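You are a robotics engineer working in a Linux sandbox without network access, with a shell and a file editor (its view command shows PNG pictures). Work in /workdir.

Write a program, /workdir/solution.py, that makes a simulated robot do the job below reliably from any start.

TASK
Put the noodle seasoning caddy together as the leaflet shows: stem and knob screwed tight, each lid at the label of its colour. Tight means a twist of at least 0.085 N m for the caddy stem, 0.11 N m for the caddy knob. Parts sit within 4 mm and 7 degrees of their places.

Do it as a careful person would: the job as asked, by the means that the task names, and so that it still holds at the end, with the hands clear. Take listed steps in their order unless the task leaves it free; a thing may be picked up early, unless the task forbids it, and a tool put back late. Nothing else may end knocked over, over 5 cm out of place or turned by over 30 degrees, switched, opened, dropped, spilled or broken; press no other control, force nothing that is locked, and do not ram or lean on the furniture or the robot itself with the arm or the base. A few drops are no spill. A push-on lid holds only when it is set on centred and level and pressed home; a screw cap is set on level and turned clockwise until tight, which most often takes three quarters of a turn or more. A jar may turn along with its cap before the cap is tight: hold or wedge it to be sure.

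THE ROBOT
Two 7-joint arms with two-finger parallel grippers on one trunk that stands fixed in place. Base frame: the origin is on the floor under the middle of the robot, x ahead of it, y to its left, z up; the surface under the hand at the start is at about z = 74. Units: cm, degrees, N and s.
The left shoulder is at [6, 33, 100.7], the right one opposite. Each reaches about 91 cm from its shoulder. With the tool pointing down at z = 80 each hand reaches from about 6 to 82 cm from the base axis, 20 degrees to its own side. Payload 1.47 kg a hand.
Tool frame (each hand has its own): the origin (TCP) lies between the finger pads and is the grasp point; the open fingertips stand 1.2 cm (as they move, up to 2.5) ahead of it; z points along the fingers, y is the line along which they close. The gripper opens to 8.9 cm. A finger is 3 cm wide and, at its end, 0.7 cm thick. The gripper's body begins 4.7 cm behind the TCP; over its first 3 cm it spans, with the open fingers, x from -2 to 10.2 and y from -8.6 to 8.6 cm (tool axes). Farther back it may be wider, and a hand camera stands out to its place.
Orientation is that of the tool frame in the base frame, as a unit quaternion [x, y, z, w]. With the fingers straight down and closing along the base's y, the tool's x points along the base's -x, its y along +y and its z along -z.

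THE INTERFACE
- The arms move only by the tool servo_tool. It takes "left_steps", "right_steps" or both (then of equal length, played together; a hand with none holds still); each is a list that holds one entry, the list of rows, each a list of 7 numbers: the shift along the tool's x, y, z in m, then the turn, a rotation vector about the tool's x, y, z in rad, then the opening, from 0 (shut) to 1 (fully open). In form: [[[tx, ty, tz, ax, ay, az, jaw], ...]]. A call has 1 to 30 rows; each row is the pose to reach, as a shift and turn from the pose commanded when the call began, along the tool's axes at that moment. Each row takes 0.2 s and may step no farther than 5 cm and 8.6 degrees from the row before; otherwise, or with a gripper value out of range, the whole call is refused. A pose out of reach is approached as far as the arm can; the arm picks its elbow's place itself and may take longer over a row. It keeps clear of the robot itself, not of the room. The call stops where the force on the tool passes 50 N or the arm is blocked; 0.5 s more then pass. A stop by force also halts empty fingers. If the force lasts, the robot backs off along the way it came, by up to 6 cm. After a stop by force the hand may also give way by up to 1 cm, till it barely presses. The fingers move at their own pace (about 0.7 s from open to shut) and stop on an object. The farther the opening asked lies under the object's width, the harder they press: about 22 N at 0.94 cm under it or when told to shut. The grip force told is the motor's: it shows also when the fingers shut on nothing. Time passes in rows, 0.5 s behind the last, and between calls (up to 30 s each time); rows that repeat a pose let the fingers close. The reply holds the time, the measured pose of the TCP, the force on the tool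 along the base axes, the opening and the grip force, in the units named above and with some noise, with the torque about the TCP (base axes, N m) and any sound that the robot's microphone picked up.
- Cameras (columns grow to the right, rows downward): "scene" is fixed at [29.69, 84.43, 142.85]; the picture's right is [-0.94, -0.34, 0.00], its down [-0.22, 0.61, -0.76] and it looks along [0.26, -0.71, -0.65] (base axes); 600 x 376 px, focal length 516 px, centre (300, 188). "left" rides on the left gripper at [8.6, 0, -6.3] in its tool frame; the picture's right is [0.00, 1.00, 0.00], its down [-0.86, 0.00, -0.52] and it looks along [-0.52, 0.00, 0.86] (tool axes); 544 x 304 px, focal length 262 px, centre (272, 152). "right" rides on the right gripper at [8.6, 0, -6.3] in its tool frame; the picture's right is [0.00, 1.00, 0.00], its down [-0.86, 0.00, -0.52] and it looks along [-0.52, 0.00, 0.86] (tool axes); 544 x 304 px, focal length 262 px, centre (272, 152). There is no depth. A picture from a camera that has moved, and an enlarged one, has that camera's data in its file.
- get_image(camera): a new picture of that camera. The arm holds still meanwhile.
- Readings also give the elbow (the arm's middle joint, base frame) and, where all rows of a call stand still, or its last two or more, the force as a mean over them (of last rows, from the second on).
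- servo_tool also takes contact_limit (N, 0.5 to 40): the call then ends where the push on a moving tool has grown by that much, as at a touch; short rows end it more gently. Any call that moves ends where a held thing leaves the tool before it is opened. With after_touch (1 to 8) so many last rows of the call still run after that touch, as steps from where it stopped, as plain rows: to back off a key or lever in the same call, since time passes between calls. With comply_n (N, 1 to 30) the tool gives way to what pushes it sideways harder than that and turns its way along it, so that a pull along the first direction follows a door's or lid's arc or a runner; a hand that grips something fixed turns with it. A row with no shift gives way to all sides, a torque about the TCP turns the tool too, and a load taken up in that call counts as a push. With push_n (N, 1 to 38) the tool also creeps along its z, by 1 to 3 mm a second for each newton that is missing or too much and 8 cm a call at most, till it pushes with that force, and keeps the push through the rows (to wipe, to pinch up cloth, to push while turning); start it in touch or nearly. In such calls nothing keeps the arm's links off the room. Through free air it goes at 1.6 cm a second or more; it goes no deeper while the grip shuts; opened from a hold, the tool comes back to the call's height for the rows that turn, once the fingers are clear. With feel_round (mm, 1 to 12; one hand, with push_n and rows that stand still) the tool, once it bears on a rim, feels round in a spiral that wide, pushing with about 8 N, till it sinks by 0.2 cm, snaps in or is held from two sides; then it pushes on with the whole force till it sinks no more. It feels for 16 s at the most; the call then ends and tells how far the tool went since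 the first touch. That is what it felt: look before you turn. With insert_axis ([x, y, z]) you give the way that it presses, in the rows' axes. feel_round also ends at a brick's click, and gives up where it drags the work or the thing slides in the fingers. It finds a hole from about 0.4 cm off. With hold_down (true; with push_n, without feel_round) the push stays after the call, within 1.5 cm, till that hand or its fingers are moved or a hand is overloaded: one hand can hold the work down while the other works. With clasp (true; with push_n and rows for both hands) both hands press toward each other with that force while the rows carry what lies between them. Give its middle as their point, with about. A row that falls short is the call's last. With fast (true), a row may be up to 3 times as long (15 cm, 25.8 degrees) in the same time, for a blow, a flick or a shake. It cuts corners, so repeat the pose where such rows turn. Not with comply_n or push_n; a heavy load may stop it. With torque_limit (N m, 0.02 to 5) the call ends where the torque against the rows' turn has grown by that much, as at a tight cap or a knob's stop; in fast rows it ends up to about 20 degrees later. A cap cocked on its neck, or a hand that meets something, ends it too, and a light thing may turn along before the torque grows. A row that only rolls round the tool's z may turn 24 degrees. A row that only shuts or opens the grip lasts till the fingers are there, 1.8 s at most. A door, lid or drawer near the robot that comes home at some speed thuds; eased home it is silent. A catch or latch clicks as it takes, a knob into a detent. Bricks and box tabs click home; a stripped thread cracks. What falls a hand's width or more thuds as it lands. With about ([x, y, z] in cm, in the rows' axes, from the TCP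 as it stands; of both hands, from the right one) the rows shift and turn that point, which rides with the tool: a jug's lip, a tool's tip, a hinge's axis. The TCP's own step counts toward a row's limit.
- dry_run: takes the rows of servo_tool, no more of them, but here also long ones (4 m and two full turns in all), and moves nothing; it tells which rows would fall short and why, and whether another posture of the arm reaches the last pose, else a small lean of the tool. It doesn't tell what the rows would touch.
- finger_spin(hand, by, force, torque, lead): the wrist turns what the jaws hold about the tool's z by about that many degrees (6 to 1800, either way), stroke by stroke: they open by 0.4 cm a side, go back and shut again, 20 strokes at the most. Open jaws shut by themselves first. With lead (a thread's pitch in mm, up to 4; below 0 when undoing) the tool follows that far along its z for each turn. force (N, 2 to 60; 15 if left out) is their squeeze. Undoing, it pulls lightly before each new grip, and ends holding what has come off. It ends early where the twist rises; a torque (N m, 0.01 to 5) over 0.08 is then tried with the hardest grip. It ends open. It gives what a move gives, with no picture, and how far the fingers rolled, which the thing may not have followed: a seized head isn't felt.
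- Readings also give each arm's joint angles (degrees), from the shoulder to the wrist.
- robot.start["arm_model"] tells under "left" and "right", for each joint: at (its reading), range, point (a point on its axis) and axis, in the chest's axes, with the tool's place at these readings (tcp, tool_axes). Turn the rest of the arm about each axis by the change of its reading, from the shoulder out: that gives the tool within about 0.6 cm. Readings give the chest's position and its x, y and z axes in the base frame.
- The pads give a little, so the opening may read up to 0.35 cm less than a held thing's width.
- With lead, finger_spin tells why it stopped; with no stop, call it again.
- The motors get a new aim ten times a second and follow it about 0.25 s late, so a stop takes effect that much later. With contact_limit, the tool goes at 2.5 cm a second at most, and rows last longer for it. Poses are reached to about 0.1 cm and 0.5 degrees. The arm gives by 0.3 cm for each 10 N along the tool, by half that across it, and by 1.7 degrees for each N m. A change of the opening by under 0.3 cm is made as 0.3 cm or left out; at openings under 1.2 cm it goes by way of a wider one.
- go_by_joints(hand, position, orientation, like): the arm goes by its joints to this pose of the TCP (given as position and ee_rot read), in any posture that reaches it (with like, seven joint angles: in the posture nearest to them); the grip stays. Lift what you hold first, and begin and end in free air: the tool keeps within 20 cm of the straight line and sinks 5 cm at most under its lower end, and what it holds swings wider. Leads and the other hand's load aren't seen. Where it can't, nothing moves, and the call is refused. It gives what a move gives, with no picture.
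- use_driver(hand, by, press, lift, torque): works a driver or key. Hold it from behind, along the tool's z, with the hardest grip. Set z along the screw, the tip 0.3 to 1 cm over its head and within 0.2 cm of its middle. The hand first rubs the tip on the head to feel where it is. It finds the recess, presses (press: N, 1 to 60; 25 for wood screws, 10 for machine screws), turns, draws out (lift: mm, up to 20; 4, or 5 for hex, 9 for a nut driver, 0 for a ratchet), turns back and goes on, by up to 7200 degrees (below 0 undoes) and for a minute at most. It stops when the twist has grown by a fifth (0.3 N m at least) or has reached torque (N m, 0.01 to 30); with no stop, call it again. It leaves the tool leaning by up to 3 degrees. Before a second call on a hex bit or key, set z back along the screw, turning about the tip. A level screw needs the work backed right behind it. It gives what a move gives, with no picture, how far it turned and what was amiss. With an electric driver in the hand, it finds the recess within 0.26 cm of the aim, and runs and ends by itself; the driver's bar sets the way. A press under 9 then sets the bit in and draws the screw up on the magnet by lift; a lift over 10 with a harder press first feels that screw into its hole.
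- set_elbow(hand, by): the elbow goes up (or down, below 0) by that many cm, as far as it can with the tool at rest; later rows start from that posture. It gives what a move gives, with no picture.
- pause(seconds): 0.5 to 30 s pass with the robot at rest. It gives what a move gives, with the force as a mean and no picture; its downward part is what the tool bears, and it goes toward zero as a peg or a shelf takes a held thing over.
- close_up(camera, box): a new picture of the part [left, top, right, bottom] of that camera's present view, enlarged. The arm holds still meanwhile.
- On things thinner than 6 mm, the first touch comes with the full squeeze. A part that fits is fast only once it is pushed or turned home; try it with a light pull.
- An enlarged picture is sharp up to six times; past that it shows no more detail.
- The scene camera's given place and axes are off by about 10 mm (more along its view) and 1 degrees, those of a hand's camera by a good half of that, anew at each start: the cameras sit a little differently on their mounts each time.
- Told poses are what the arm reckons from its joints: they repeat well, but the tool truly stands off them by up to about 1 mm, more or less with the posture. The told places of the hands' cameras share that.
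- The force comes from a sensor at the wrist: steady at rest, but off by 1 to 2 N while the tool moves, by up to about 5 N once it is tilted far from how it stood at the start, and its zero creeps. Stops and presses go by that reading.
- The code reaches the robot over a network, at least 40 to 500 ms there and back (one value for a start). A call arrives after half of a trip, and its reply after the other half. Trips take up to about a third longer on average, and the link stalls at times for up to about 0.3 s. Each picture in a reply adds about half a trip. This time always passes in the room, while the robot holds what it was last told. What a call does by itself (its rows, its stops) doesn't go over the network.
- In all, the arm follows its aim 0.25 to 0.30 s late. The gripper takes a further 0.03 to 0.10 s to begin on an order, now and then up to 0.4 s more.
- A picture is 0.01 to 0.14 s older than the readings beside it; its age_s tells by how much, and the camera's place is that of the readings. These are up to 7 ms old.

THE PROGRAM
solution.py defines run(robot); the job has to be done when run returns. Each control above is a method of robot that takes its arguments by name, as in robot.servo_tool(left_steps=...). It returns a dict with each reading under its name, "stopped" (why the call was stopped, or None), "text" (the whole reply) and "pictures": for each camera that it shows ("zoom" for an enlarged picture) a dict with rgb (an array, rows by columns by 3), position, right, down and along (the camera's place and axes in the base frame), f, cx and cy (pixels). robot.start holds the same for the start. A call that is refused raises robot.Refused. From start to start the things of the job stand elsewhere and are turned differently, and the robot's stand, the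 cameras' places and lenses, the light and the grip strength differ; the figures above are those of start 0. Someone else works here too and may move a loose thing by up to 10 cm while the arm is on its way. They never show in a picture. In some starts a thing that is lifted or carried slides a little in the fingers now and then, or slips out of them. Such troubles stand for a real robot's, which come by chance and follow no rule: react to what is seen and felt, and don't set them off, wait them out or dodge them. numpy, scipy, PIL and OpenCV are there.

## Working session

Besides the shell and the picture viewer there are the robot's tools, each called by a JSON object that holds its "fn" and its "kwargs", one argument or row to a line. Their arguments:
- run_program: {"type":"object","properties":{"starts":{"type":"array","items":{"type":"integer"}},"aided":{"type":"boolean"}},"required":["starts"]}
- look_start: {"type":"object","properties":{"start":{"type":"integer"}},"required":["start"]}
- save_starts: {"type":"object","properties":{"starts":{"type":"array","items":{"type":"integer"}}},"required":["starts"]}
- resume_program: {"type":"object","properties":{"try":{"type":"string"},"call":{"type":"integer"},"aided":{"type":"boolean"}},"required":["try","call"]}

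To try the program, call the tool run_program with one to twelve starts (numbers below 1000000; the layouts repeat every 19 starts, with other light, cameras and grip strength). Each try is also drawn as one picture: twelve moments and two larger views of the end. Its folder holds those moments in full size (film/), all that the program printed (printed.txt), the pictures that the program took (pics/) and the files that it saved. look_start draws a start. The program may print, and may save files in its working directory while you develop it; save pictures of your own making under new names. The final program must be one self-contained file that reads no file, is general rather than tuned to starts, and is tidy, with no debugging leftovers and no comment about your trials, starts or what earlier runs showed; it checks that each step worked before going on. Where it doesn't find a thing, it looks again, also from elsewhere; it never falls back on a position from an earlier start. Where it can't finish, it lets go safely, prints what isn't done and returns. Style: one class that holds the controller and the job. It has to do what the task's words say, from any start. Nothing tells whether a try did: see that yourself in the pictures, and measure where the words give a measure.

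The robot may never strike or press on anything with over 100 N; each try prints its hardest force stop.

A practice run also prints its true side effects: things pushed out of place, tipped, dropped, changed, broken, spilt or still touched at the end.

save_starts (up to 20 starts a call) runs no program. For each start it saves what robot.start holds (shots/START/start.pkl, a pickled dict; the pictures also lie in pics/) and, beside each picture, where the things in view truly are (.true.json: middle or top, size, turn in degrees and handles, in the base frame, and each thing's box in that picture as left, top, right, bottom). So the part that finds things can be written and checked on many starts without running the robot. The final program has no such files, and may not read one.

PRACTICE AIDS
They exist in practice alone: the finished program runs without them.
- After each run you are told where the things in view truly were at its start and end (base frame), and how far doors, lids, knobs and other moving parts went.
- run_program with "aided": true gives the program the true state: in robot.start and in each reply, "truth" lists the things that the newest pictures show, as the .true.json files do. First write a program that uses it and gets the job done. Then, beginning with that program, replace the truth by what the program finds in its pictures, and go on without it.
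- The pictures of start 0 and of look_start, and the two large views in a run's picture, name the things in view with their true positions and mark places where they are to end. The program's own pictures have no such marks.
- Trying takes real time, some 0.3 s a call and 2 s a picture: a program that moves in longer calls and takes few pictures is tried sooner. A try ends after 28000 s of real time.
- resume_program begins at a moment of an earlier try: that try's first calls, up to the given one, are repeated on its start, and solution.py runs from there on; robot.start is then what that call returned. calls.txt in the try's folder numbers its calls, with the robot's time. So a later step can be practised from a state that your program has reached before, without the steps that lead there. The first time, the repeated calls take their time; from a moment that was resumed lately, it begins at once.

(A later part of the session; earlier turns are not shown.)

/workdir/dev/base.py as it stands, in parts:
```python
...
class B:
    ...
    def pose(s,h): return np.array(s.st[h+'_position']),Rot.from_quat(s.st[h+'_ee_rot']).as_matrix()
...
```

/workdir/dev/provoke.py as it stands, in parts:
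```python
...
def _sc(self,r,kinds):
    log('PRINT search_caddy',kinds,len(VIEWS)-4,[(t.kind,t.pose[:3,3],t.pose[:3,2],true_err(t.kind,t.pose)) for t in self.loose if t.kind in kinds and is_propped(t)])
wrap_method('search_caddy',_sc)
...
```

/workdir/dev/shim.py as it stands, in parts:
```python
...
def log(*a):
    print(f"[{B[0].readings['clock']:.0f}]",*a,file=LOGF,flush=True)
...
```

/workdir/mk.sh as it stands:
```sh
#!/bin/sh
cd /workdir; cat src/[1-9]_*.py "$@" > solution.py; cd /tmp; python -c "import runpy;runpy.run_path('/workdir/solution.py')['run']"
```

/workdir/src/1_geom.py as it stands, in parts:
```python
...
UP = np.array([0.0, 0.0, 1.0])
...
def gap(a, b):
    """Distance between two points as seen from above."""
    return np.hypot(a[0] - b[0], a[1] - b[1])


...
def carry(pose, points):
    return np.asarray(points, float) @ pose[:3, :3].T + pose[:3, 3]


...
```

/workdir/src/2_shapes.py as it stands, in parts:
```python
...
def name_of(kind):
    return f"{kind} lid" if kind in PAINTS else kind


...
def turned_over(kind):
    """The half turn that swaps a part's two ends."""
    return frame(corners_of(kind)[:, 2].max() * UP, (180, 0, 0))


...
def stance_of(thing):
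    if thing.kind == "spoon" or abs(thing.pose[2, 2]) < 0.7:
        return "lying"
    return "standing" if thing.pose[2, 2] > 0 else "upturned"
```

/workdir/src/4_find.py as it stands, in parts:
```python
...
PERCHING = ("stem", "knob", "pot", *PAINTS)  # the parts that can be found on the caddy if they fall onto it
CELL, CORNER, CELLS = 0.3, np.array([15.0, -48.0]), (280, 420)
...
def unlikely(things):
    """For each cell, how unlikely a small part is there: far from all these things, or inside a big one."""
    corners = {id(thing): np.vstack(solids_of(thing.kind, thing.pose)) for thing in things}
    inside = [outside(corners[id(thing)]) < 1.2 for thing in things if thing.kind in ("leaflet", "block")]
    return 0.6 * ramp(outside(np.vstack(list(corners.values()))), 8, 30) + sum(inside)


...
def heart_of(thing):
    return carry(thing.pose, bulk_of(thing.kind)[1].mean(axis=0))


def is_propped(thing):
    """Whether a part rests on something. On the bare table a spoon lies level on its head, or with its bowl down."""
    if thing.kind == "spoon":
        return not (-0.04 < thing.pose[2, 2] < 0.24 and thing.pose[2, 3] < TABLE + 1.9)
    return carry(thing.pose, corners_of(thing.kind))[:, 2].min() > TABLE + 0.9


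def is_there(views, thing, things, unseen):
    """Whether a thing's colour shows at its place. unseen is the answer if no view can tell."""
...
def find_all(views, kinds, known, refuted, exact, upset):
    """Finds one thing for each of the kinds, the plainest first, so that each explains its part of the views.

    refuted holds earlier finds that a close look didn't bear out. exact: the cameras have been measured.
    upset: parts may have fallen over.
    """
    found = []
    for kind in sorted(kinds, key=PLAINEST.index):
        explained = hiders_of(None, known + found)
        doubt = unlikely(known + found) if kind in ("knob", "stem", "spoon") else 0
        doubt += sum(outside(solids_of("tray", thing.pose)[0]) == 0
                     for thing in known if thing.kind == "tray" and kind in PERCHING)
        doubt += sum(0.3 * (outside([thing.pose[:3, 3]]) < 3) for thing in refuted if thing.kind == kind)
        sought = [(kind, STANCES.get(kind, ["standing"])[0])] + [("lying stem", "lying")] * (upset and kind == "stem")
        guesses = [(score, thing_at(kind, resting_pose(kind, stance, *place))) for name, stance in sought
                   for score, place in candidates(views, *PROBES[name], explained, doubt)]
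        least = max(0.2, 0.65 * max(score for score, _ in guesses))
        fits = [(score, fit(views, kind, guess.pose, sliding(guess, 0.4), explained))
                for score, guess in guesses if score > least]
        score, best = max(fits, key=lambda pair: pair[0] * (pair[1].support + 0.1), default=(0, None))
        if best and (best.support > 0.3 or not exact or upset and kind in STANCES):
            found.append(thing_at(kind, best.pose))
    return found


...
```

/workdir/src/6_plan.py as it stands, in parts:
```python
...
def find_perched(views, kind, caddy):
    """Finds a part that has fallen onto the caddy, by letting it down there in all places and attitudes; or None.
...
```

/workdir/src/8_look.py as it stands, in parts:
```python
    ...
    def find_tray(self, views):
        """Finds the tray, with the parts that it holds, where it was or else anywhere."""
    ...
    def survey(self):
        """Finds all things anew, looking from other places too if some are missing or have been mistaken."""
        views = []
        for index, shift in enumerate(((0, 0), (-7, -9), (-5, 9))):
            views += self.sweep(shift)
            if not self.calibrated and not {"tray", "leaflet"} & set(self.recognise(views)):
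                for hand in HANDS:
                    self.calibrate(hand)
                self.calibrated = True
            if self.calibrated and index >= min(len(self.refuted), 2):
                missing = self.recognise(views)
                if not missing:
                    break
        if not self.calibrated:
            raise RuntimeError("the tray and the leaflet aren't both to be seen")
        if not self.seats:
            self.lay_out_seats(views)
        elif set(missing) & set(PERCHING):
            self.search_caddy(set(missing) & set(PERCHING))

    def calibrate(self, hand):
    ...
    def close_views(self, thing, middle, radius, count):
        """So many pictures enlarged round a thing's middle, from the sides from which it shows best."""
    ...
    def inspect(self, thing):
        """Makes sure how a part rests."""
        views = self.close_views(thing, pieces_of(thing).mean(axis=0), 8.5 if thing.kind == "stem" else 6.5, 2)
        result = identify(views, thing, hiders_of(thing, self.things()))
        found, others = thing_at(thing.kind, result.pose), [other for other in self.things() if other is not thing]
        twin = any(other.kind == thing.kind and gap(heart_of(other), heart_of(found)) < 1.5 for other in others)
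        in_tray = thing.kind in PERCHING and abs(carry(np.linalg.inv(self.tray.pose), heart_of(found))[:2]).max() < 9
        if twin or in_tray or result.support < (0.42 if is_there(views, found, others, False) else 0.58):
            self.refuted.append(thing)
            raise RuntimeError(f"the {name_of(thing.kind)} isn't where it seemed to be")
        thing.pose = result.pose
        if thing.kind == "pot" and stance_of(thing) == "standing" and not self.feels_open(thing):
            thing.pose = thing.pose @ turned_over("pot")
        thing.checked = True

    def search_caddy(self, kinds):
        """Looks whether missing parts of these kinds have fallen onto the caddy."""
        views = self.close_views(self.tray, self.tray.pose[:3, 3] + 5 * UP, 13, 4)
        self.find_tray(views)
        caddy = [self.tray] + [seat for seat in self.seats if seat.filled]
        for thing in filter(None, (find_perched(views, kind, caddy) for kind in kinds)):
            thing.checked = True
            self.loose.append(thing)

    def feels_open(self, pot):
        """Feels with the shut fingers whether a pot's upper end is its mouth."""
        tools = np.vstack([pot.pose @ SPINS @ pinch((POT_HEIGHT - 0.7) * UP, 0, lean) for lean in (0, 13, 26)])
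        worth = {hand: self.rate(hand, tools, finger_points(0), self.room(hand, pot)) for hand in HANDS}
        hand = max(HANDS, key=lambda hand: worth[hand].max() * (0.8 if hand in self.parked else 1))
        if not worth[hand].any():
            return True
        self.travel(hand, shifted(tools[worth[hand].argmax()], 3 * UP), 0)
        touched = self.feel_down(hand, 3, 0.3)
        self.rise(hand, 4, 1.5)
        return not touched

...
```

{"fn": "run_program", "kwargs": {
  "starts": [124,125,126,127,128,129,130,131],
  "aided": true
}}

```text
start 124: the program ran to its end; ended at 1284 s after 520 calls; force stops 0; side effects: none; picture: runs/032_start124/film.png
truly, at the start (base frame, cm): caddy tray middle [45.1, 25.2, 75.5], turned -89.0 degrees; seasoning pot middle [31.1, 48.7, 77.4], turned -11.0 degrees; red pot lid middle [41.8, -2.8, 74.8], turned -155.0 degrees; stopper spoon middle [25.9, 11.8, 74.9], turned 166.0 degrees; seasoning pot middle [55.6, 50.3, 77.4], turned 129.0 degrees; yellow pot lid middle [32.3, -0.6, 74.8], turned -51.0 degrees; stopper spoon middle [60.1, -10.5, 74.9], turned -5.0 degrees; seasoning pot middle [40.2, 42.7, 77.4], turned 24.0 degrees; blue pot lid middle [37.5, -11.9, 74.8], turned 53.0 degrees; stopper spoon middle [46.1, -15.5, 74.9], turned 154.0 degrees; seasoning pot middle [28.1, 28.1, 77.4], turned 28.0 degrees; green pot lid middle [43.5, 7.2, 74.8], turned 59.0 degrees; stopper spoon middle [24.1, -3.7, 74.9], turned 137.0 degrees; caddy stem middle [56.7, 8.4, 80.3], turned -92.0 degrees; caddy knob middle [55.3, 42.1, 75.7], turned 158.0 degrees; spoon block middle [52.4, -12.1, 77.9], turned -99.0 degrees
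truly, at the end (base frame, cm): caddy tray middle [44.9, 25.3, 75.5], turned -91.0 degrees; seasoning pot middle [52.0, -0.2, 77.4], turned 75.0 degrees; red pot lid middle [41.8, -2.8, 74.8], turned -155.0 degrees; stopper spoon middle [25.9, 11.8, 74.9], turned 166.0 degrees; seasoning pot middle [49.1, 20.9, 79.0], turned 89.0 degrees; yellow pot lid middle [32.3, -0.6, 74.8], turned -51.0 degrees; stopper spoon middle [60.1, -10.5, 74.9], turned -5.0 degrees; seasoning pot middle [49.3, 29.6, 79.0], turned -148.0 degrees; blue pot lid middle [37.5, -11.9, 74.8], turned 53.0 degrees; seasoning pot middle [40.5, 21.0, 79.0], turned -92.0 degrees; green pot lid middle [43.5, 7.2, 74.8], turned 59.0 degrees; stopper spoon middle [24.1, -3.7, 74.9], turned 137.0 degrees; caddy stem middle [44.9, 25.3, 81.9], turned 38.0 degrees; caddy knob middle [44.9, 25.3, 88.9], turned -166.0 degrees; spoon block middle [52.4, -12.2, 77.9], turned -99.0 degrees; leaflet middle [78.0, 18.3, 87.3], turned -100.0 degrees
Setback: provoked drop
Setback: the pot has left the fingers
Setback: provoked drop
Setback: the pot isn't where it was
enough 5

start 125: the program ran to its end; ended at 1344 s after 481 calls; force stops 0; side effects: none; picture: runs/032_start125/film.png
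truly, at the start (base frame, cm): caddy tray middle [54.2, 28.1, 75.5], turned -4.0 degrees; seasoning pot middle [67.2, 44.8, 77.4], turned -118.0 degrees; red pot lid middle [59.1, -9.1, 74.8], turned 59.0 degrees; stopper spoon middle [77.1, 1.1, 74.9], turned -3.0 degrees; seasoning pot middle [54.8, 45.8, 77.4], turned -43.0 degrees; yellow pot lid middle [47.8, 11.2, 74.8], turned -113.0 degrees; stopper spoon middle [62.7, -9.3, 75.2], turned 168.0 degrees; seasoning pot middle [69.4, 54.1, 77.4], turned -52.0 degrees; blue pot lid middle [47.3, -9.7, 74.8], turned -102.0 degrees; stopper spoon middle [67.0, 10.8, 74.9], turned 134.0 degrees; seasoning pot middle [44.3, 47.4, 77.4], turned 170.0 degrees; green pot lid middle [57.6, 6.4, 74.8], turned -129.0 degrees; stopper spoon middle [73.7, 15.8, 75.2], turned -16.0 degrees; caddy stem middle [65.0, 2.5, 80.3], turned -107.0 degrees; caddy knob middle [70.6, 30.9, 75.7], turned 32.0 degrees
truly, at the end (base frame, cm): caddy tray middle [53.9, 28.1, 75.5], turned -9.0 degrees; seasoning pot middle [50.3, 33.0, 79.0], turned -154.0 degrees; red pot lid middle [59.1, -9.1, 74.8], turned 59.0 degrees; stopper spoon middle [77.1, 1.1, 74.9], turned -3.0 degrees; seasoning pot middle [57.5, 23.3, 79.0], turned -142.0 degrees; yellow pot lid middle [47.8, 11.2, 74.8], turned -113.0 degrees; stopper spoon middle [62.7, -9.3, 75.2], turned 168.0 degrees; seasoning pot middle [49.1, 24.6, 79.0], turned -150.0 degrees; stopper spoon middle [67.0, 10.8, 74.9], turned 134.0 degrees; seasoning pot middle [58.9, 31.7, 79.0], turned 161.0 degrees; caddy stem middle [53.9, 28.1, 81.9], turned 24.0 degrees; caddy knob middle [53.9, 28.1, 88.9], turned 130.0 degrees; leaflet middle [88.0, 30.6, 87.3], turned -96.0 degrees
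Setback: the spoon has left the fingers
Setback: provoked drop
Setback: provoked drop
enough 6

start 126: the program ran to its end; ended at 1099 s after 569 calls; force stops 0; side effects: none; picture: runs/032_start126/film.png
truly, at the start (base frame, cm): caddy tray middle [56.7, 26.2, 75.5], turned -93.0 degrees; seasoning pot middle [57.1, 42.4, 77.4], turned 75.0 degrees; red pot lid middle [59.9, 0.1, 74.8], turned 100.0 degrees; stopper spoon middle [63.9, 6.5, 75.2], turned -175.0 degrees; seasoning pot middle [71.1, 50.7, 77.4], turned -35.0 degrees; yellow pot lid middle [44.4, 7.9, 74.8], turned -99.0 degrees; stopper spoon middle [67.5, -12.9, 74.9], turned -165.0 degrees; seasoning pot middle [41.1, 25.3, 77.4], turned 160.0 degrees; blue pot lid middle [46.3, -3.7, 74.8], turned 177.0 degrees; stopper spoon middle [54.4, -9.4, 74.9], turned 144.0 degrees; seasoning pot middle [56.4, 56.0, 77.4], turned 84.0 degrees; green pot lid middle [55.5, 10.6, 74.8], turned -152.0 degrees; stopper spoon middle [72.6, 6.3, 75.2], turned -95.0 degrees; caddy stem middle [74.8, 10.2, 80.3], turned -116.0 degrees; caddy knob middle [73.9, 31.6, 75.7], turned 65.0 degrees; spoon block middle [73.2, -7.9, 77.9], turned -92.0 degrees
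truly, at the end (base frame, cm): caddy tray middle [56.3, 26.2, 75.5], turned -98.0 degrees; seasoning pot middle [57.1, 42.4, 77.4], turned 75.0 degrees; red pot lid middle [59.9, 0.1, 74.8], turned 100.0 degrees; stopper spoon middle [63.9, 6.5, 75.2], turned -175.0 degrees; seasoning pot middle [71.1, 50.7, 77.4], turned -35.0 degrees; yellow pot lid middle [44.4, 7.9, 74.8], turned -99.0 degrees; stopper spoon middle [67.5, -12.9, 74.9], turned -165.0 degrees; seasoning pot middle [41.1, 25.3, 77.4], turned 160.0 degrees; blue pot lid middle [46.3, -3.7, 74.8], turned 177.0 degrees; stopper spoon middle [54.4, -9.4, 74.9], turned 144.0 degrees; seasoning pot middle [56.4, 56.0, 77.4], turned 84.0 degrees; green pot lid middle [55.5, 10.6, 74.8], turned -152.0 degrees; stopper spoon middle [72.1, 18.7, 75.2], turned 179.0 degrees; caddy stem middle [56.3, 26.2, 81.9], turned 32.0 degrees; caddy knob middle [59.1, 25.9, 77.9], turned 131.0 degrees; spoon block middle [73.2, -7.9, 77.9], turned -92.0 degrees
Setback: provoked drop
Setback: the knob isn't where it seemed to be
Setback: the knob isn't where it seemed to be
Setback: the knob isn't where it seemed to be
Setback: the knob isn't where it seemed to be
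Setback: the knob isn't where it seemed to be
Setback: the knob isn't where it seemed to be
enough 1

start 127: the program ran to its end; ended at 874 s after 352 calls; force stops 0; side effects: none; picture: runs/032_start127/film.png
truly, at the start (base frame, cm): caddy tray middle [50.4, 27.8, 75.5], turned -3.0 degrees; seasoning pot middle [43.5, 45.4, 77.4], turned 46.0 degrees; red pot lid middle [47.4, 0.5, 74.8], turned -143.0 degrees; stopper spoon middle [45.3, -16.4, 74.9], turned 7.0 degrees; seasoning pot middle [34.4, 34.4, 77.4], turned 105.0 degrees; yellow pot lid middle [34.8, 5.7, 74.8], turned 173.0 degrees; stopper spoon middle [51.5, -16.8, 74.9], turned -118.0 degrees; seasoning pot middle [32.5, 45.0, 77.4], turned 24.0 degrees; blue pot lid middle [36.8, -12.7, 74.8], turned 18.0 degrees; stopper spoon middle [65.8, -12.1, 74.9], turned 169.0 degrees; seasoning pot middle [51.6, 57.3, 77.4], turned -174.0 degrees; green pot lid middle [44.8, 10.7, 74.8], turned 26.0 degrees; stopper spoon middle [67.9, 0.5, 74.9], turned -83.0 degrees; caddy stem middle [66.1, 16.3, 80.3], turned -118.0 degrees; caddy knob middle [64.9, 33.3, 75.7], turned 12.0 degrees; spoon block middle [57.3, -6.6, 77.9], turned -100.0 degrees
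truly, at the end (base frame, cm): caddy tray middle [50.4, 27.9, 75.5], turned -11.0 degrees; seasoning pot middle [53.9, 22.9, 79.0], turned -4.0 degrees; red pot lid middle [47.4, 0.5, 74.8], turned -143.0 degrees; stopper spoon middle [45.3, -16.4, 74.9], turned 7.0 degrees; seasoning pot middle [47.0, 33.1, 79.0], turned -136.0 degrees; yellow pot lid middle [34.8, 5.7, 74.8], turned 173.0 degrees; stopper spoon middle [51.5, -16.8, 74.9], turned -118.0 degrees; seasoning pot middle [45.4, 24.5, 79.0], turned -135.0 degrees; blue pot lid middle [36.8, -12.7, 74.8], turned 18.0 degrees; stopper spoon middle [65.8, -12.1, 74.9], turned 169.0 degrees; seasoning pot middle [55.5, 31.4, 79.0], turned -175.0 degrees; green pot lid middle [44.8, 10.7, 74.8], turned 26.0 degrees; stopper spoon middle [67.9, 0.5, 74.9], turned -83.0 degrees; caddy stem middle [50.4, 27.9, 81.9], turned 2.0 degrees; caddy knob middle [50.4, 27.9, 88.9], turned 126.0 degrees
Setback: provoked drop
Setback: the pot isn't where it seemed to be
CRASH

start 128: the program ran to its end; ended at 1063 s after 392 calls; force stops 0; side effects: none; picture: runs/032_start128/film.png
truly, at the start (base frame, cm): caddy tray middle [53.6, 9.5, 75.5], turned 110.0 degrees; seasoning pot middle [33.9, 4.7, 77.4], turned -16.0 degrees; red pot lid middle [49.2, -17.8, 74.8], turned 70.0 degrees; stopper spoon middle [33.1, -24.8, 74.9], turned 143.0 degrees; seasoning pot middle [44.0, 28.8, 77.4], turned 84.0 degrees; yellow pot lid middle [31.7, -4.6, 74.8], turned 146.0 degrees; stopper spoon middle [68.0, -32.7, 74.9], turned -171.0 degrees; seasoning pot middle [66.4, 43.0, 77.4], turned -100.0 degrees; blue pot lid middle [30.9, -14.7, 74.8], turned 120.0 degrees; stopper spoon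 middle [69.1, -24.9, 74.9], turned 12.0 degrees; seasoning pot middle [42.4, 38.0, 77.4], turned -129.0 degrees; green pot lid middle [49.7, -7.3, 74.8], turned 76.0 degrees; stopper spoon middle [53.0, -31.5, 74.9], turned -168.0 degrees; caddy stem middle [60.1, -6.9, 80.3], turned -79.0 degrees; caddy knob middle [63.5, 32.5, 75.7], turned -8.0 degrees; spoon block middle [59.5, -20.5, 77.9], turned -90.0 degrees
truly, at the end (base frame, cm): caddy tray middle [57.9, 16.7, 75.5], turned 115.0 degrees; seasoning pot middle [33.9, 4.7, 77.4], turned -16.0 degrees; red pot lid middle [49.2, -17.8, 74.8], turned 70.0 degrees; stopper spoon middle [33.1, -24.8, 74.9], turned 143.0 degrees; seasoning pot middle [44.0, 28.8, 77.4], turned 84.0 degrees; yellow pot lid middle [31.7, -4.6, 74.8], turned 146.0 degrees; seasoning pot middle [66.4, 43.0, 77.4], turned -100.0 degrees; blue pot lid middle [30.9, -14.7, 74.8], turned 120.0 degrees; seasoning pot middle [63.4, 36.8, 77.4], turned -160.0 degrees; green pot lid middle [49.7, -7.3, 74.8], turned 76.0 degrees; caddy stem middle [57.9, 16.7, 81.9], turned -42.0 degrees; caddy knob middle [57.9, 16.7, 88.9], turned 74.0 degrees
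Setback: the fingers missed the pot
Setback: provoked drop
Setback: the pot isn't where it seemed to be
CRASH

start 129: the program ran to its end; ended at 1434 s after 571 calls; force stops 0; side effects: none; picture: runs/032_start129/film.png
truly, at the start (base frame, cm): caddy tray middle [59.2, 14.8, 75.5], turned -109.0 degrees; seasoning pot middle [44.0, 34.3, 77.4], turned 160.0 degrees; red pot lid middle [53.0, -15.6, 74.8], turned -14.0 degrees; stopper spoon middle [69.3, -21.6, 75.2], turned 47.0 degrees; seasoning pot middle [43.2, 47.7, 77.4], turned -25.0 degrees; yellow pot lid middle [35.5, -1.2, 74.8], turned 122.0 degrees; stopper spoon middle [42.0, -5.9, 74.9], turned 131.0 degrees; seasoning pot middle [38.6, 16.9, 77.4], turned -40.0 degrees; blue pot lid middle [37.8, -18.2, 74.8], turned 132.0 degrees; stopper spoon middle [43.4, 6.9, 74.9], turned -127.0 degrees; seasoning pot middle [53.4, 39.1, 77.4], turned 74.0 degrees; green pot lid middle [51.2, -2.3, 74.8], turned -171.0 degrees; stopper spoon middle [50.6, -7.8, 75.6], turned -9.0 degrees; caddy stem middle [70.8, -0.8, 80.3], turned -119.0 degrees; caddy knob middle [63.5, 33.1, 75.7], turned -176.0 degrees; spoon block middle [62.6, -15.8, 77.9], turned -90.0 degrees
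truly, at the end (base frame, cm): caddy tray middle [59.1, 15.0, 75.5], turned -112.0 degrees; seasoning pot middle [53.5, 12.6, 79.0], turned 102.0 degrees; red pot lid middle [53.0, -15.6, 74.8], turned -14.0 degrees; stopper spoon middle [44.8, -14.2, 74.9], turned 178.0 degrees; seasoning pot middle [64.7, 17.3, 79.0], turned -17.0 degrees; yellow pot lid middle [35.5, -1.2, 74.8], turned 122.0 degrees; stopper spoon middle [42.0, -5.9, 74.9], turned 131.0 degrees; seasoning pot middle [56.8, 20.6, 79.0], turned 58.0 degrees; blue pot lid middle [37.8, -18.2, 74.8], turned 132.0 degrees; stopper spoon middle [43.4, 6.9, 74.9], turned -127.0 degrees; seasoning pot middle [61.6, 9.4, 79.0], turned -9.0 degrees; green pot lid middle [51.2, -2.3, 74.8], turned -171.0 degrees; stopper spoon middle [76.1, 30.3, 74.9], turned -14.0 degrees; caddy stem middle [59.1, 15.0, 81.9], turned 10.0 degrees; caddy knob middle [59.1, 15.0, 88.9], turned -82.0 degrees; spoon block middle [62.6, -15.8, 77.9], turned -90.0 degrees
Setback: provoked drop
Setback: provoked drop
enough 6

start 130: the program ran to its end; ended at 1072 s after 429 calls; force stops 0; side effects: none; picture: runs/032_start130/film.png
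truly, at the start (base frame, cm): caddy tray middle [41.1, 22.1, 75.5], turned 176.0 degrees; seasoning pot middle [57.3, 23.7, 77.4], turned -136.0 degrees; red pot lid middle [43.0, -3.8, 74.8], turned -9.0 degrees; stopper spoon middle [58.0, 8.3, 74.9], turned 82.0 degrees; seasoning pot middle [52.9, 42.3, 77.4], turned 7.0 degrees; yellow pot lid middle [38.1, 4.7, 74.8], turned -74.0 degrees; stopper spoon middle [27.2, 0.6, 74.9], turned -176.0 degrees; seasoning pot middle [35.5, 40.0, 77.4], turned -128.0 degrees; blue pot lid middle [43.1, -16.3, 74.8], turned 45.0 degrees; stopper spoon middle [59.8, -12.0, 74.9], turned -7.0 degrees; seasoning pot middle [29.5, 49.5, 77.4], turned -171.0 degrees; green pot lid middle [47.5, 5.2, 74.8], turned 104.0 degrees; stopper spoon middle [53.2, -4.8, 74.9], turned -94.0 degrees; caddy stem middle [54.5, 3.9, 80.3], turned -95.0 degrees; caddy knob middle [57.7, 31.2, 75.7], turned -89.0 degrees; spoon block middle [52.5, -15.6, 77.9], turned -88.0 degrees
truly, at the end (base frame, cm): caddy tray middle [40.8, 22.0, 75.5], turned 172.0 degrees; seasoning pot middle [37.2, 26.9, 79.0], turned 67.0 degrees; red pot lid middle [43.0, -3.8, 74.8], turned -9.0 degrees; stopper spoon middle [58.0, 8.3, 74.9], turned 82.0 degrees; seasoning pot middle [44.6, 17.1, 79.0], turned -31.0 degrees; yellow pot lid middle [38.1, 4.7, 74.8], turned -74.0 degrees; stopper spoon middle [27.2, 0.6, 74.9], turned -176.0 degrees; seasoning pot middle [45.7, 25.5, 79.0], turned -106.0 degrees; blue pot lid middle [44.5, 17.1, 82.5], turned 146.0 degrees; seasoning pot middle [36.0, 18.3, 79.0], turned 32.0 degrees; green pot lid middle [47.5, 5.2, 74.8], turned 104.0 degrees; stopper spoon middle [53.2, -4.8, 74.9], turned -94.0 degrees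; caddy stem middle [40.8, 22.0, 81.9], turned 32.0 degrees; caddy knob middle [40.8, 22.0, 88.9], turned -49.0 degrees; leaflet middle [77.6, 23.5, 87.3], turned -81.0 degrees; spoon block middle [52.5, -15.6, 77.9], turned -88.0 degrees
Setback: the fingers met something on their way to the pot
Setback: provoked drop
Setback: provoked drop
enough 7

start 131: the program ran to its end; ended at 1194 s after 480 calls; force stops 0; side effects: none; picture: runs/032_start131/film.png
truly, at the start (base frame, cm): caddy tray middle [58.1, 27.9, 75.5], turned -92.0 degrees; seasoning pot middle [76.7, 34.0, 77.4], turned 2.0 degrees; red pot lid middle [55.6, -2.1, 74.8], turned -14.0 degrees; seasoning pot middle [42.2, 59.8, 77.4], turned 90.0 degrees; yellow pot lid middle [47.7, 9.6, 74.8], turned -58.0 degrees; stopper spoon middle [71.4, 23.3, 74.9], turned -149.0 degrees; seasoning pot middle [63.3, 62.5, 77.4], turned 172.0 degrees; blue pot lid middle [51.8, -16.8, 74.8], turned 167.0 degrees; stopper spoon middle [78.3, -2.6, 74.9], turned 64.0 degrees; seasoning pot middle [74.3, 44.0, 77.4], turned 66.0 degrees; green pot lid middle [62.4, 8.9, 74.8], turned -82.0 degrees; stopper spoon middle [73.4, 18.5, 74.9], turned -61.0 degrees; caddy stem middle [70.0, 10.7, 80.3], turned -112.0 degrees; caddy knob middle [66.4, 43.7, 75.7], turned 96.0 degrees; spoon block middle [69.5, -5.5, 77.9], turned -90.0 degrees
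truly, at the end (base frame, cm): caddy tray middle [57.7, 28.2, 75.5], turned -98.0 degrees; seasoning pot middle [52.9, 24.4, 79.0], turned 137.0 degrees; red pot lid middle [55.6, -2.1, 74.8], turned -14.0 degrees; seasoning pot middle [61.5, 23.3, 79.0], turned 23.0 degrees; yellow pot lid middle [47.7, 9.6, 74.8], turned -58.0 degrees; stopper spoon middle [70.5, 22.7, 75.2], turned -148.0 degrees; seasoning pot middle [62.6, 31.9, 79.0], turned -116.0 degrees; blue pot lid middle [81.5, 37.2, 74.8], turned -85.0 degrees; stopper spoon middle [78.3, -2.6, 74.9], turned 64.0 degrees; seasoning pot middle [54.1, 33.1, 79.0], turned 88.0 degrees; green pot lid middle [61.5, 23.3, 82.5], turned -120.0 degrees; stopper spoon middle [73.5, 18.3, 74.9], turned -62.0 degrees; caddy stem middle [57.7, 28.2, 81.9], turned 16.0 degrees; caddy knob middle [57.7, 28.2, 88.9], turned -176.0 degrees; spoon block middle [69.5, -5.5, 77.9], turned -90.0 degrees; leaflet middle [94.7, 27.3, 87.3], turned -95.0 degrees
Setback: provoked drop
Setback: provoked drop
enough 7
```

```bash
cd /workdir && cp dev/final_0930.py solution.py; for s in 126 127 128; do echo == $s; grep -v "  call\|  down\|  press\|  refit\|mount\|spin\|twist" runs/032_start$s/log.txt | tail -32 | cut -c1-230; done
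```

```text
== 126
[687]   ELBOW go_by_joints [ -5.6  -40.4  127.09] model [ -5.51 -40.66 128.23] tool [ 39.04 -11.   110.  ] 34 [23. 16.] bend 51 [ 32.8 -37.6   0.7 138.6   0.7  51.   -0.5]
[689]   ELBOW servo_tool [ -5.6  -40.4  127.09] model [ -5.57 -40.72 128.24] tool [ 38.96 -11.02 110.02] 34 [23. 16.] bend 51 [ 32.8 -37.8   0.7 138.7   0.7  51.1  -0.5]
[713]   tray [76, 83, 90, 97] True 0.86 (array([56.3 , 26.18]), np.float64(81.8), array([ 0.  , -0.02,  0.  ]))
[713]   seats D-------------
[713] recognise [76, 83, 90, 97] missing [] tray(56,26) leaflet(81,22) block(73,-8) red(60,-0) yellow(44,8) green(55,11) blue(46,-4) pot(41,25) pot(71,51) pot(57,42) pot(56,56) knob(57,-7) spoon(64,4) spoon(67,-11) spoon(72,21) sp
[713] PRINT  on caddy [('caddy knob', [59.1, 25.9, 77.9], 52)]
[737] PRINT Setback: the knob isn't where it seemed to be
[788]   ELBOW go_by_joints [ -4.1 -41.1 127.5] model [ -4.04 -41.41 128.26] tool [ 36.99  -7.   110.06] 40 [21. 18.] bend 51 [ 39.1 -36.    0.7 137.5   0.7  50.4  -0.5]
[807]   ELBOW go_by_joints [ -5.6  -40.4  127.08] model [ -5.49 -40.67 128.26] tool [ 39.03 -10.97 110.03] 34 [23. 16.] bend 51 [ 32.8 -37.6   0.7 138.5   0.6  51.   -0.4]
[809]   ELBOW servo_tool [ -5.6  -40.4  127.08] model [ -5.53 -40.68 128.22] tool [ 39.01 -10.99 110.  ] 34 [23. 16.] bend 51 [ 32.9 -37.7   0.6 138.7   0.7  50.9  -0.5]
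[829]   tray [102, 109, 116, 123] True 0.85 (array([56.32, 26.2 ]), np.float64(81.8), array([0.02, 0.  , 0.  ]))
[829]   seats D-------------
[829] recognise [102, 109, 116, 123] missing [] tray(56,26) leaflet(81,22) block(73,-8) red(60,-0) yellow(44,8) green(55,11) blue(46,-4) pot(71,51) pot(41,25) pot(57,42) pot(56,56) knob(73,22) spoon(56,-8) spoon(64,4) spoon(67,-11
[829] PRINT  on caddy [('caddy knob', [59.1, 25.9, 77.9], 52)]
[854] PRINT Setback: the knob isn't where it seemed to be
[902]   ELBOW go_by_joints [ -3.99 -41.21 127.5 ] model [ -3.94 -41.35 128.36] tool [ 37.01  -6.99 110.07] 40 [21. 18.] bend 51 [ 39.4 -35.8   0.4 137.3   0.3  50.7  -0.2]
[923]   ELBOW go_by_joints [ -5.7  -40.41 127.09] model [ -5.57 -40.71 128.22] tool [ 38.98 -11.07 109.98] 34 [23. 15.] bend 51 [ 32.7 -37.8   0.8 138.7   0.6  51.   -0.4]
[925]   ELBOW servo_tool [ -5.7  -40.41 127.09] model [ -5.57 -40.72 128.21] tool [ 38.97 -11.07 109.97] 34 [23. 15.] bend 51 [ 32.7 -37.8   0.8 138.7   0.6  51.1  -0.3]
[949]   tray [128, 135, 142, 149] True 0.85 (array([56.3 , 26.19]), np.float64(81.8), array([ 0.  , -0.01,  0.  ]))
[949]   seats D-------------
[949] recognise [128, 135, 142, 149] missing [] tray(56,26) leaflet(81,22) block(73,-8) red(60,-0) yellow(44,8) green(55,11) blue(46,-4) pot(71,51) pot(57,42) pot(41,25) pot(56,56) knob(67,-10) spoon(56,-8) spoon(64,4) spoon(72,21
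[949] PRINT  on caddy [('caddy knob', [59.1, 25.9, 77.9], 52)]
[978] PRINT Setback: the knob isn't where it seemed to be
[1029]   ELBOW go_by_joints [ -4.29 -41.18 127.4 ] model [ -4.17 -41.5  128.14] tool [ 37.02  -7.15 110.02] 40 [22. 18.] bend 50 [ 38.9 -36.4   0.7 137.9   0.6  50.   -0.5]
[1050]   ELBOW go_by_joints [ -5.51 -40.3  127.18] model [ -5.36 -40.64 128.26] tool [ 38.99 -10.92 109.9 ] 34 [23. 15.] bend 52 [ 32.8 -37.3   0.8 138.3   0.6  51.4  -0.2]
[1052]   ELBOW servo_tool [ -5.49 -40.41 127.11] model [ -5.49 -40.65 128.29] tool [ 39.03 -11.   110.03] 34 [23. 15.] bend 52 [ 32.8 -37.5   0.7 138.4   0.6  51.2  -0.4]
[1074]   tray [154, 161, 168, 175] True 0.87 (array([56.3 , 26.17]), np.float64(81.8), array([ 0.  , -0.03,  0.  ]))
[1074]   seats D-------------
[1074] recognise [154, 161, 168, 175] missing [] tray(56,26) leaflet(81,22) block(73,-8) red(60,-0) yellow(44,8) green(55,11) blue(46,-4) pot(71,51) pot(41,25) pot(57,42) pot(56,56) knob(65,3) spoon(56,-8) spoon(67,-11) spoon(72,2
[1074] PRINT  on caddy [('caddy knob', [59.1, 25.9, 77.9], 52)]
[1099] PRINT Setback: the knob isn't where it seemed to be
[1099] min right elbow y -41.21 pictures 180
== 127
[806] PRINT Setback: the pot isn't where it seemed to be
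[858]   ELBOW go_by_joints [ -4.  -41.1 127.5] model [ -3.95 -41.36 128.27] tool [ 37.02  -6.98 110.  ] 40 [21. 18.] bend 51 [ 39.3 -35.8   0.6 137.4   0.4  50.5  -0.1]
[874]   tray [72, 79, 86] True 0.83 (array([50.41, 27.96]), np.float64(169.2), array([0.01, 0.06, 0.  ]))
[874]   seats DDDDD---------
[874] Traceback (most recent call last):
  File "solution.py", line 2009, in run
    try: b.build()
         ~~~~~~~^^
  File "solution.py", line 1844, in build
    while self.setbacks < 20 and not self.attempt(self.work):
                                     ~~~~~~~~~~~~^^^^^^^^^^^
  File "solution.py", line 2002, in attempt
    return _att(self,*a)
  File "solution.py", line 1836, in attempt
    step(*arguments)
    ~~~~^^^^^^^^^^^^
  File "solution.py", line 1821, in work
    self.survey()
    ~~~~~~~~~~~^^
  File "solution.py", line 1873, in g
    r=f(self,*a,**k);after(self,r,*a,**k);return r
  File "solution.py", line 1346, in survey
    missing = self.recognise(views)
  File "solution.py", line 1873, in g
    r=f(self,*a,**k);after(self,r,*a,**k);return r
  File "solution.py", line 1330, in recognise
    found = find_all(views, wanted.elements(), self.things(), self.refuted, self.calibrated, self.setbacks > 0)
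  File "solution.py", line 575, in find_all
    doubt += sum(0.3 * (outside([thing.pose[:3, 3]]) < 3) for thing in refuted if thing.kind == kind)
numpy._core._exceptions._UFuncOutputCastingError: Cannot cast ufunc 'add' output from dtype('float64') to dtype('int64') with casting rule 'same_kind'

[874] min right elbow y -41.18 pictures 88
== 128
[982] PRINT Setback: the pot isn't where it seemed to be
[1043]   ELBOW go_by_joints [ -4.02 -41.09 127.49] model [ -3.93 -41.32 128.39] tool [ 37.03  -6.96 110.11] 40 [21. 18.] bend 51 [ 39.3 -35.8   0.5 137.2   0.5  50.6  -0.2]
[1062]   tray [87, 94, 101] True 0.85 (array([57.82, 16.79]), np.float64(115.0), array([-0.08,  0.09,  0.  ]))
[1062]   seats DD------------
[1062] Traceback (most recent call last):
  File "solution.py", line 2009, in run
    try: b.build()
         ~~~~~~~^^
  File "solution.py", line 1844, in build
    while self.setbacks < 20 and not self.attempt(self.work):
                                     ~~~~~~~~~~~~^^^^^^^^^^^
  File "solution.py", line 2002, in attempt
    return _att(self,*a)
  File "solution.py", line 1836, in attempt
    step(*arguments)
    ~~~~^^^^^^^^^^^^
  File "solution.py", line 1821, in work
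    self.survey()
    ~~~~~~~~~~~^^
  File "solution.py", line 1873, in g
    r=f(self,*a,**k);after(self,r,*a,**k);return r
  File "solution.py", line 1346, in survey
    missing = self.recognise(views)
  File "solution.py", line 1873, in g
    r=f(self,*a,**k);after(self,r,*a,**k);return r
  File "solution.py", line 1330, in recognise
    found = find_all(views, wanted.elements(), self.things(), self.refuted, self.calibrated, self.setbacks > 0)
  File "solution.py", line 575, in find_all
    doubt += sum(0.3 * (outside([thing.pose[:3, 3]]) < 3) for thing in refuted if thing.kind == kind)
numpy._core._exceptions._UFuncOutputCastingError: Cannot cast ufunc 'add' output from dtype('float64') to dtype('int64') with casting rule 'same_kind'

[1062] min right elbow y -41.18 pictures 103
```

```bash
cd /workdir && grep -h "PROVOKED\|on caddy\|search_caddy\|PRINT Setback" runs/032_start12[459]/log.txt runs/032_start13*/log.txt | cut -c1-250
```

```text
[630] PRINT PROVOKED pot at [41.16 29.03 93.43] tray [44.92 25.19]
[632] PRINT Setback: provoked drop
[662] PRINT  on caddy []
[715] PRINT Setback: the pot has left the fingers
[743] PRINT  on caddy [('seasoning pot', [39.8, 37.2, 77.4], 180)]
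[987] PRINT PROVOKED pot at [45.93 21.24 95.24] tray [44.88 25.22]
[989] PRINT Setback: provoked drop
[1020] PRINT  on caddy [('seasoning pot', [39.8, 37.2, 77.4], 180)]
[1065] PRINT Setback: the pot isn't where it was
[1096] PRINT  on caddy [('seasoning pot', [39.8, 37.2, 77.4], 180)]
[293] PRINT Setback: the spoon has left the fingers
[890] PRINT PROVOKED pot at [54.06 36.4  93.71] tray [53.86 28.15]
[893] PRINT Setback: provoked drop
[933] PRINT  on caddy [('seasoning pot', [54.8, 40.7, 78.1], 23)]
[1049] PRINT PROVOKED pot at [56.37 34.85 93.55] tray [53.87 28.16]
[1052] PRINT Setback: provoked drop
[1093] PRINT  on caddy []
[891] PRINT PROVOKED pot at [56.72 20.71 93.49] tray [59.08 15.04]
[893] PRINT Setback: provoked drop
[1039] PRINT search_caddy {'pot'} 90 [('pot', array([56.64, 20.83, 75.42]), array([ 0.02, -0.04,  1.  ]), array([-0.11,  0.1 , -0.19]))]
[1039] PRINT  on caddy []
[1206] PRINT PROVOKED pot at [60.4  22.88 95.45] tray [59.19 14.96]
[1208] PRINT Setback: provoked drop
[1242] PRINT  on caddy []
[675] PRINT Setback: the fingers met something on their way to the pot
[819] PRINT PROVOKED pot at [45.54 27.15 95.23] tray [40.9  22.01]
[821] PRINT Setback: provoked drop
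[852] PRINT  on caddy []
[1013] PRINT PROVOKED blue at [44.61 17.01 93.47] tray [40.89 21.97]
[1015] PRINT Setback: provoked drop
[1047] PRINT  on caddy []
[738] PRINT PROVOKED pot at [61.9  25.45 95.8 ] tray [57.67 28.23]
[740] PRINT Setback: provoked drop
[770] PRINT  on caddy []
[1087] PRINT PROVOKED blue at [61.44 26.86 93.41] tray [57.74 28.25]
[1089] PRINT Setback: provoked drop
[1120] PRINT  on caddy []
```

```bash
cd /workdir && python - <<'E'
def sub(f,a,b):
    s=open(f).read(); assert s.count(a)==1,(f,a,s.count(a)); open(f,'w').write(s.replace(a,b))
sub('src/4_find.py','''        doubt = unlikely(known + found) if kind in ("knob", "stem", "spoon") else 0
''','''        doubt = unlikely(known + found) if kind in ("knob", "stem", "spoon") else np.zeros(CELLS)
''')
sub('src/4_find.py','''def is_propped(thing):''','''def is_twin(thing, others):
    """Whether a find is one of these things, found over again."""
    return any(other.kind == thing.kind and gap(heart_of(other), heart_of(thing)) < 1.5 for other in others)


def is_propped(thing):''')
sub('src/8_look.py','''        elif set(missing) & set(PERCHING):
            self.search_caddy(set(missing) & set(PERCHING))
''','''        else:
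            self.search_caddy(missing)
''')
s=open('src/8_look.py').read()
a=s.index('        twin = any(other.kind'); b=s.index('    def feels_open')
s=s[:a]+'''        in_tray = thing.kind in PERCHING and abs(carry(np.linalg.inv(self.tray.pose), heart_of(found))[:2]).max() < 9
        least = 0.42 if is_there(views, found, others, False) else 0.58
        if result.support < least or in_tray or is_twin(found, others):
            self.refuted.append(thing)
            self.loose = [other for other in self.loose if other is not thing]
            if self.search_caddy([thing.kind]):
                return
            raise RuntimeError(f"the {name_of(thing.kind)} isn't where it seemed to be")
        thing.pose = result.pose
        if thing.kind == "pot" and stance_of(thing) == "standing" and not self.feels_open(thing):
            thing.pose = thing.pose @ turned_over("pot")
        thing.checked = True

    def search_caddy(self, kinds):
        """Looks whether missing parts of these kinds have fallen onto the caddy, and tells whether any has."""
        kinds = sorted(set(kinds) & set(PERCHING))
        if not kinds:
            return False
        views = self.close_views(self.tray, self.tray.pose[:3, 3] + 5 * UP, 13, 4)
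        self.find_tray(views)
        caddy = [self.tray] + [seat for seat in self.seats if seat.filled]
        found = [thing for thing in (find_perched(views, kind, caddy) for kind in kinds)
                 if thing and not is_twin(thing, self.loose)]
        for thing in found:
            thing.checked = True
        self.loose = self.loose + found
        return bool(found)

'''+s[b:]
open('src/8_look.py','w').write(s)
sub('dev/provoke.py',"    log('PRINT search_caddy',kinds,","    set(kinds)&set(PERCHING) and log('PRINT search_caddy',r,kinds,")
E
./mk.sh dev/shim.py dev/full.py dev/provoke.py; grep -h "PROVOKED\|on caddy\|search_caddy\|PRINT Setback" runs/032_start12[78]/log.txt | cut -c1-250; awk 'length>120{print FILENAME": "FNR}' src/*
```

```text
[727] PRINT PROVOKED pot at [45.51 24.51 80.82] tray [50.47 27.89]
[729] PRINT Setback: provoked drop
[792] PRINT  on caddy []
[806] PRINT Setback: the pot isn't where it seemed to be
[643] PRINT Setback: the fingers missed the pot
[738] PRINT PROVOKED pot at [56.44 16.85 93.48] tray [53.46  9.89]
[741] PRINT Setback: provoked drop
[904] PRINT search_caddy {'pot'} 78 [('pot', array([57.65, 16.51, 77.44]), array([-0.49, -0.7 ,  0.52]), array([-0.11, -0.07, -0.29]))]
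[904] PRINT  on caddy [('seasoning pot', [56.1, 14.2, 79.5], 61)]
[982] PRINT Setback: the pot isn't where it seemed to be
```

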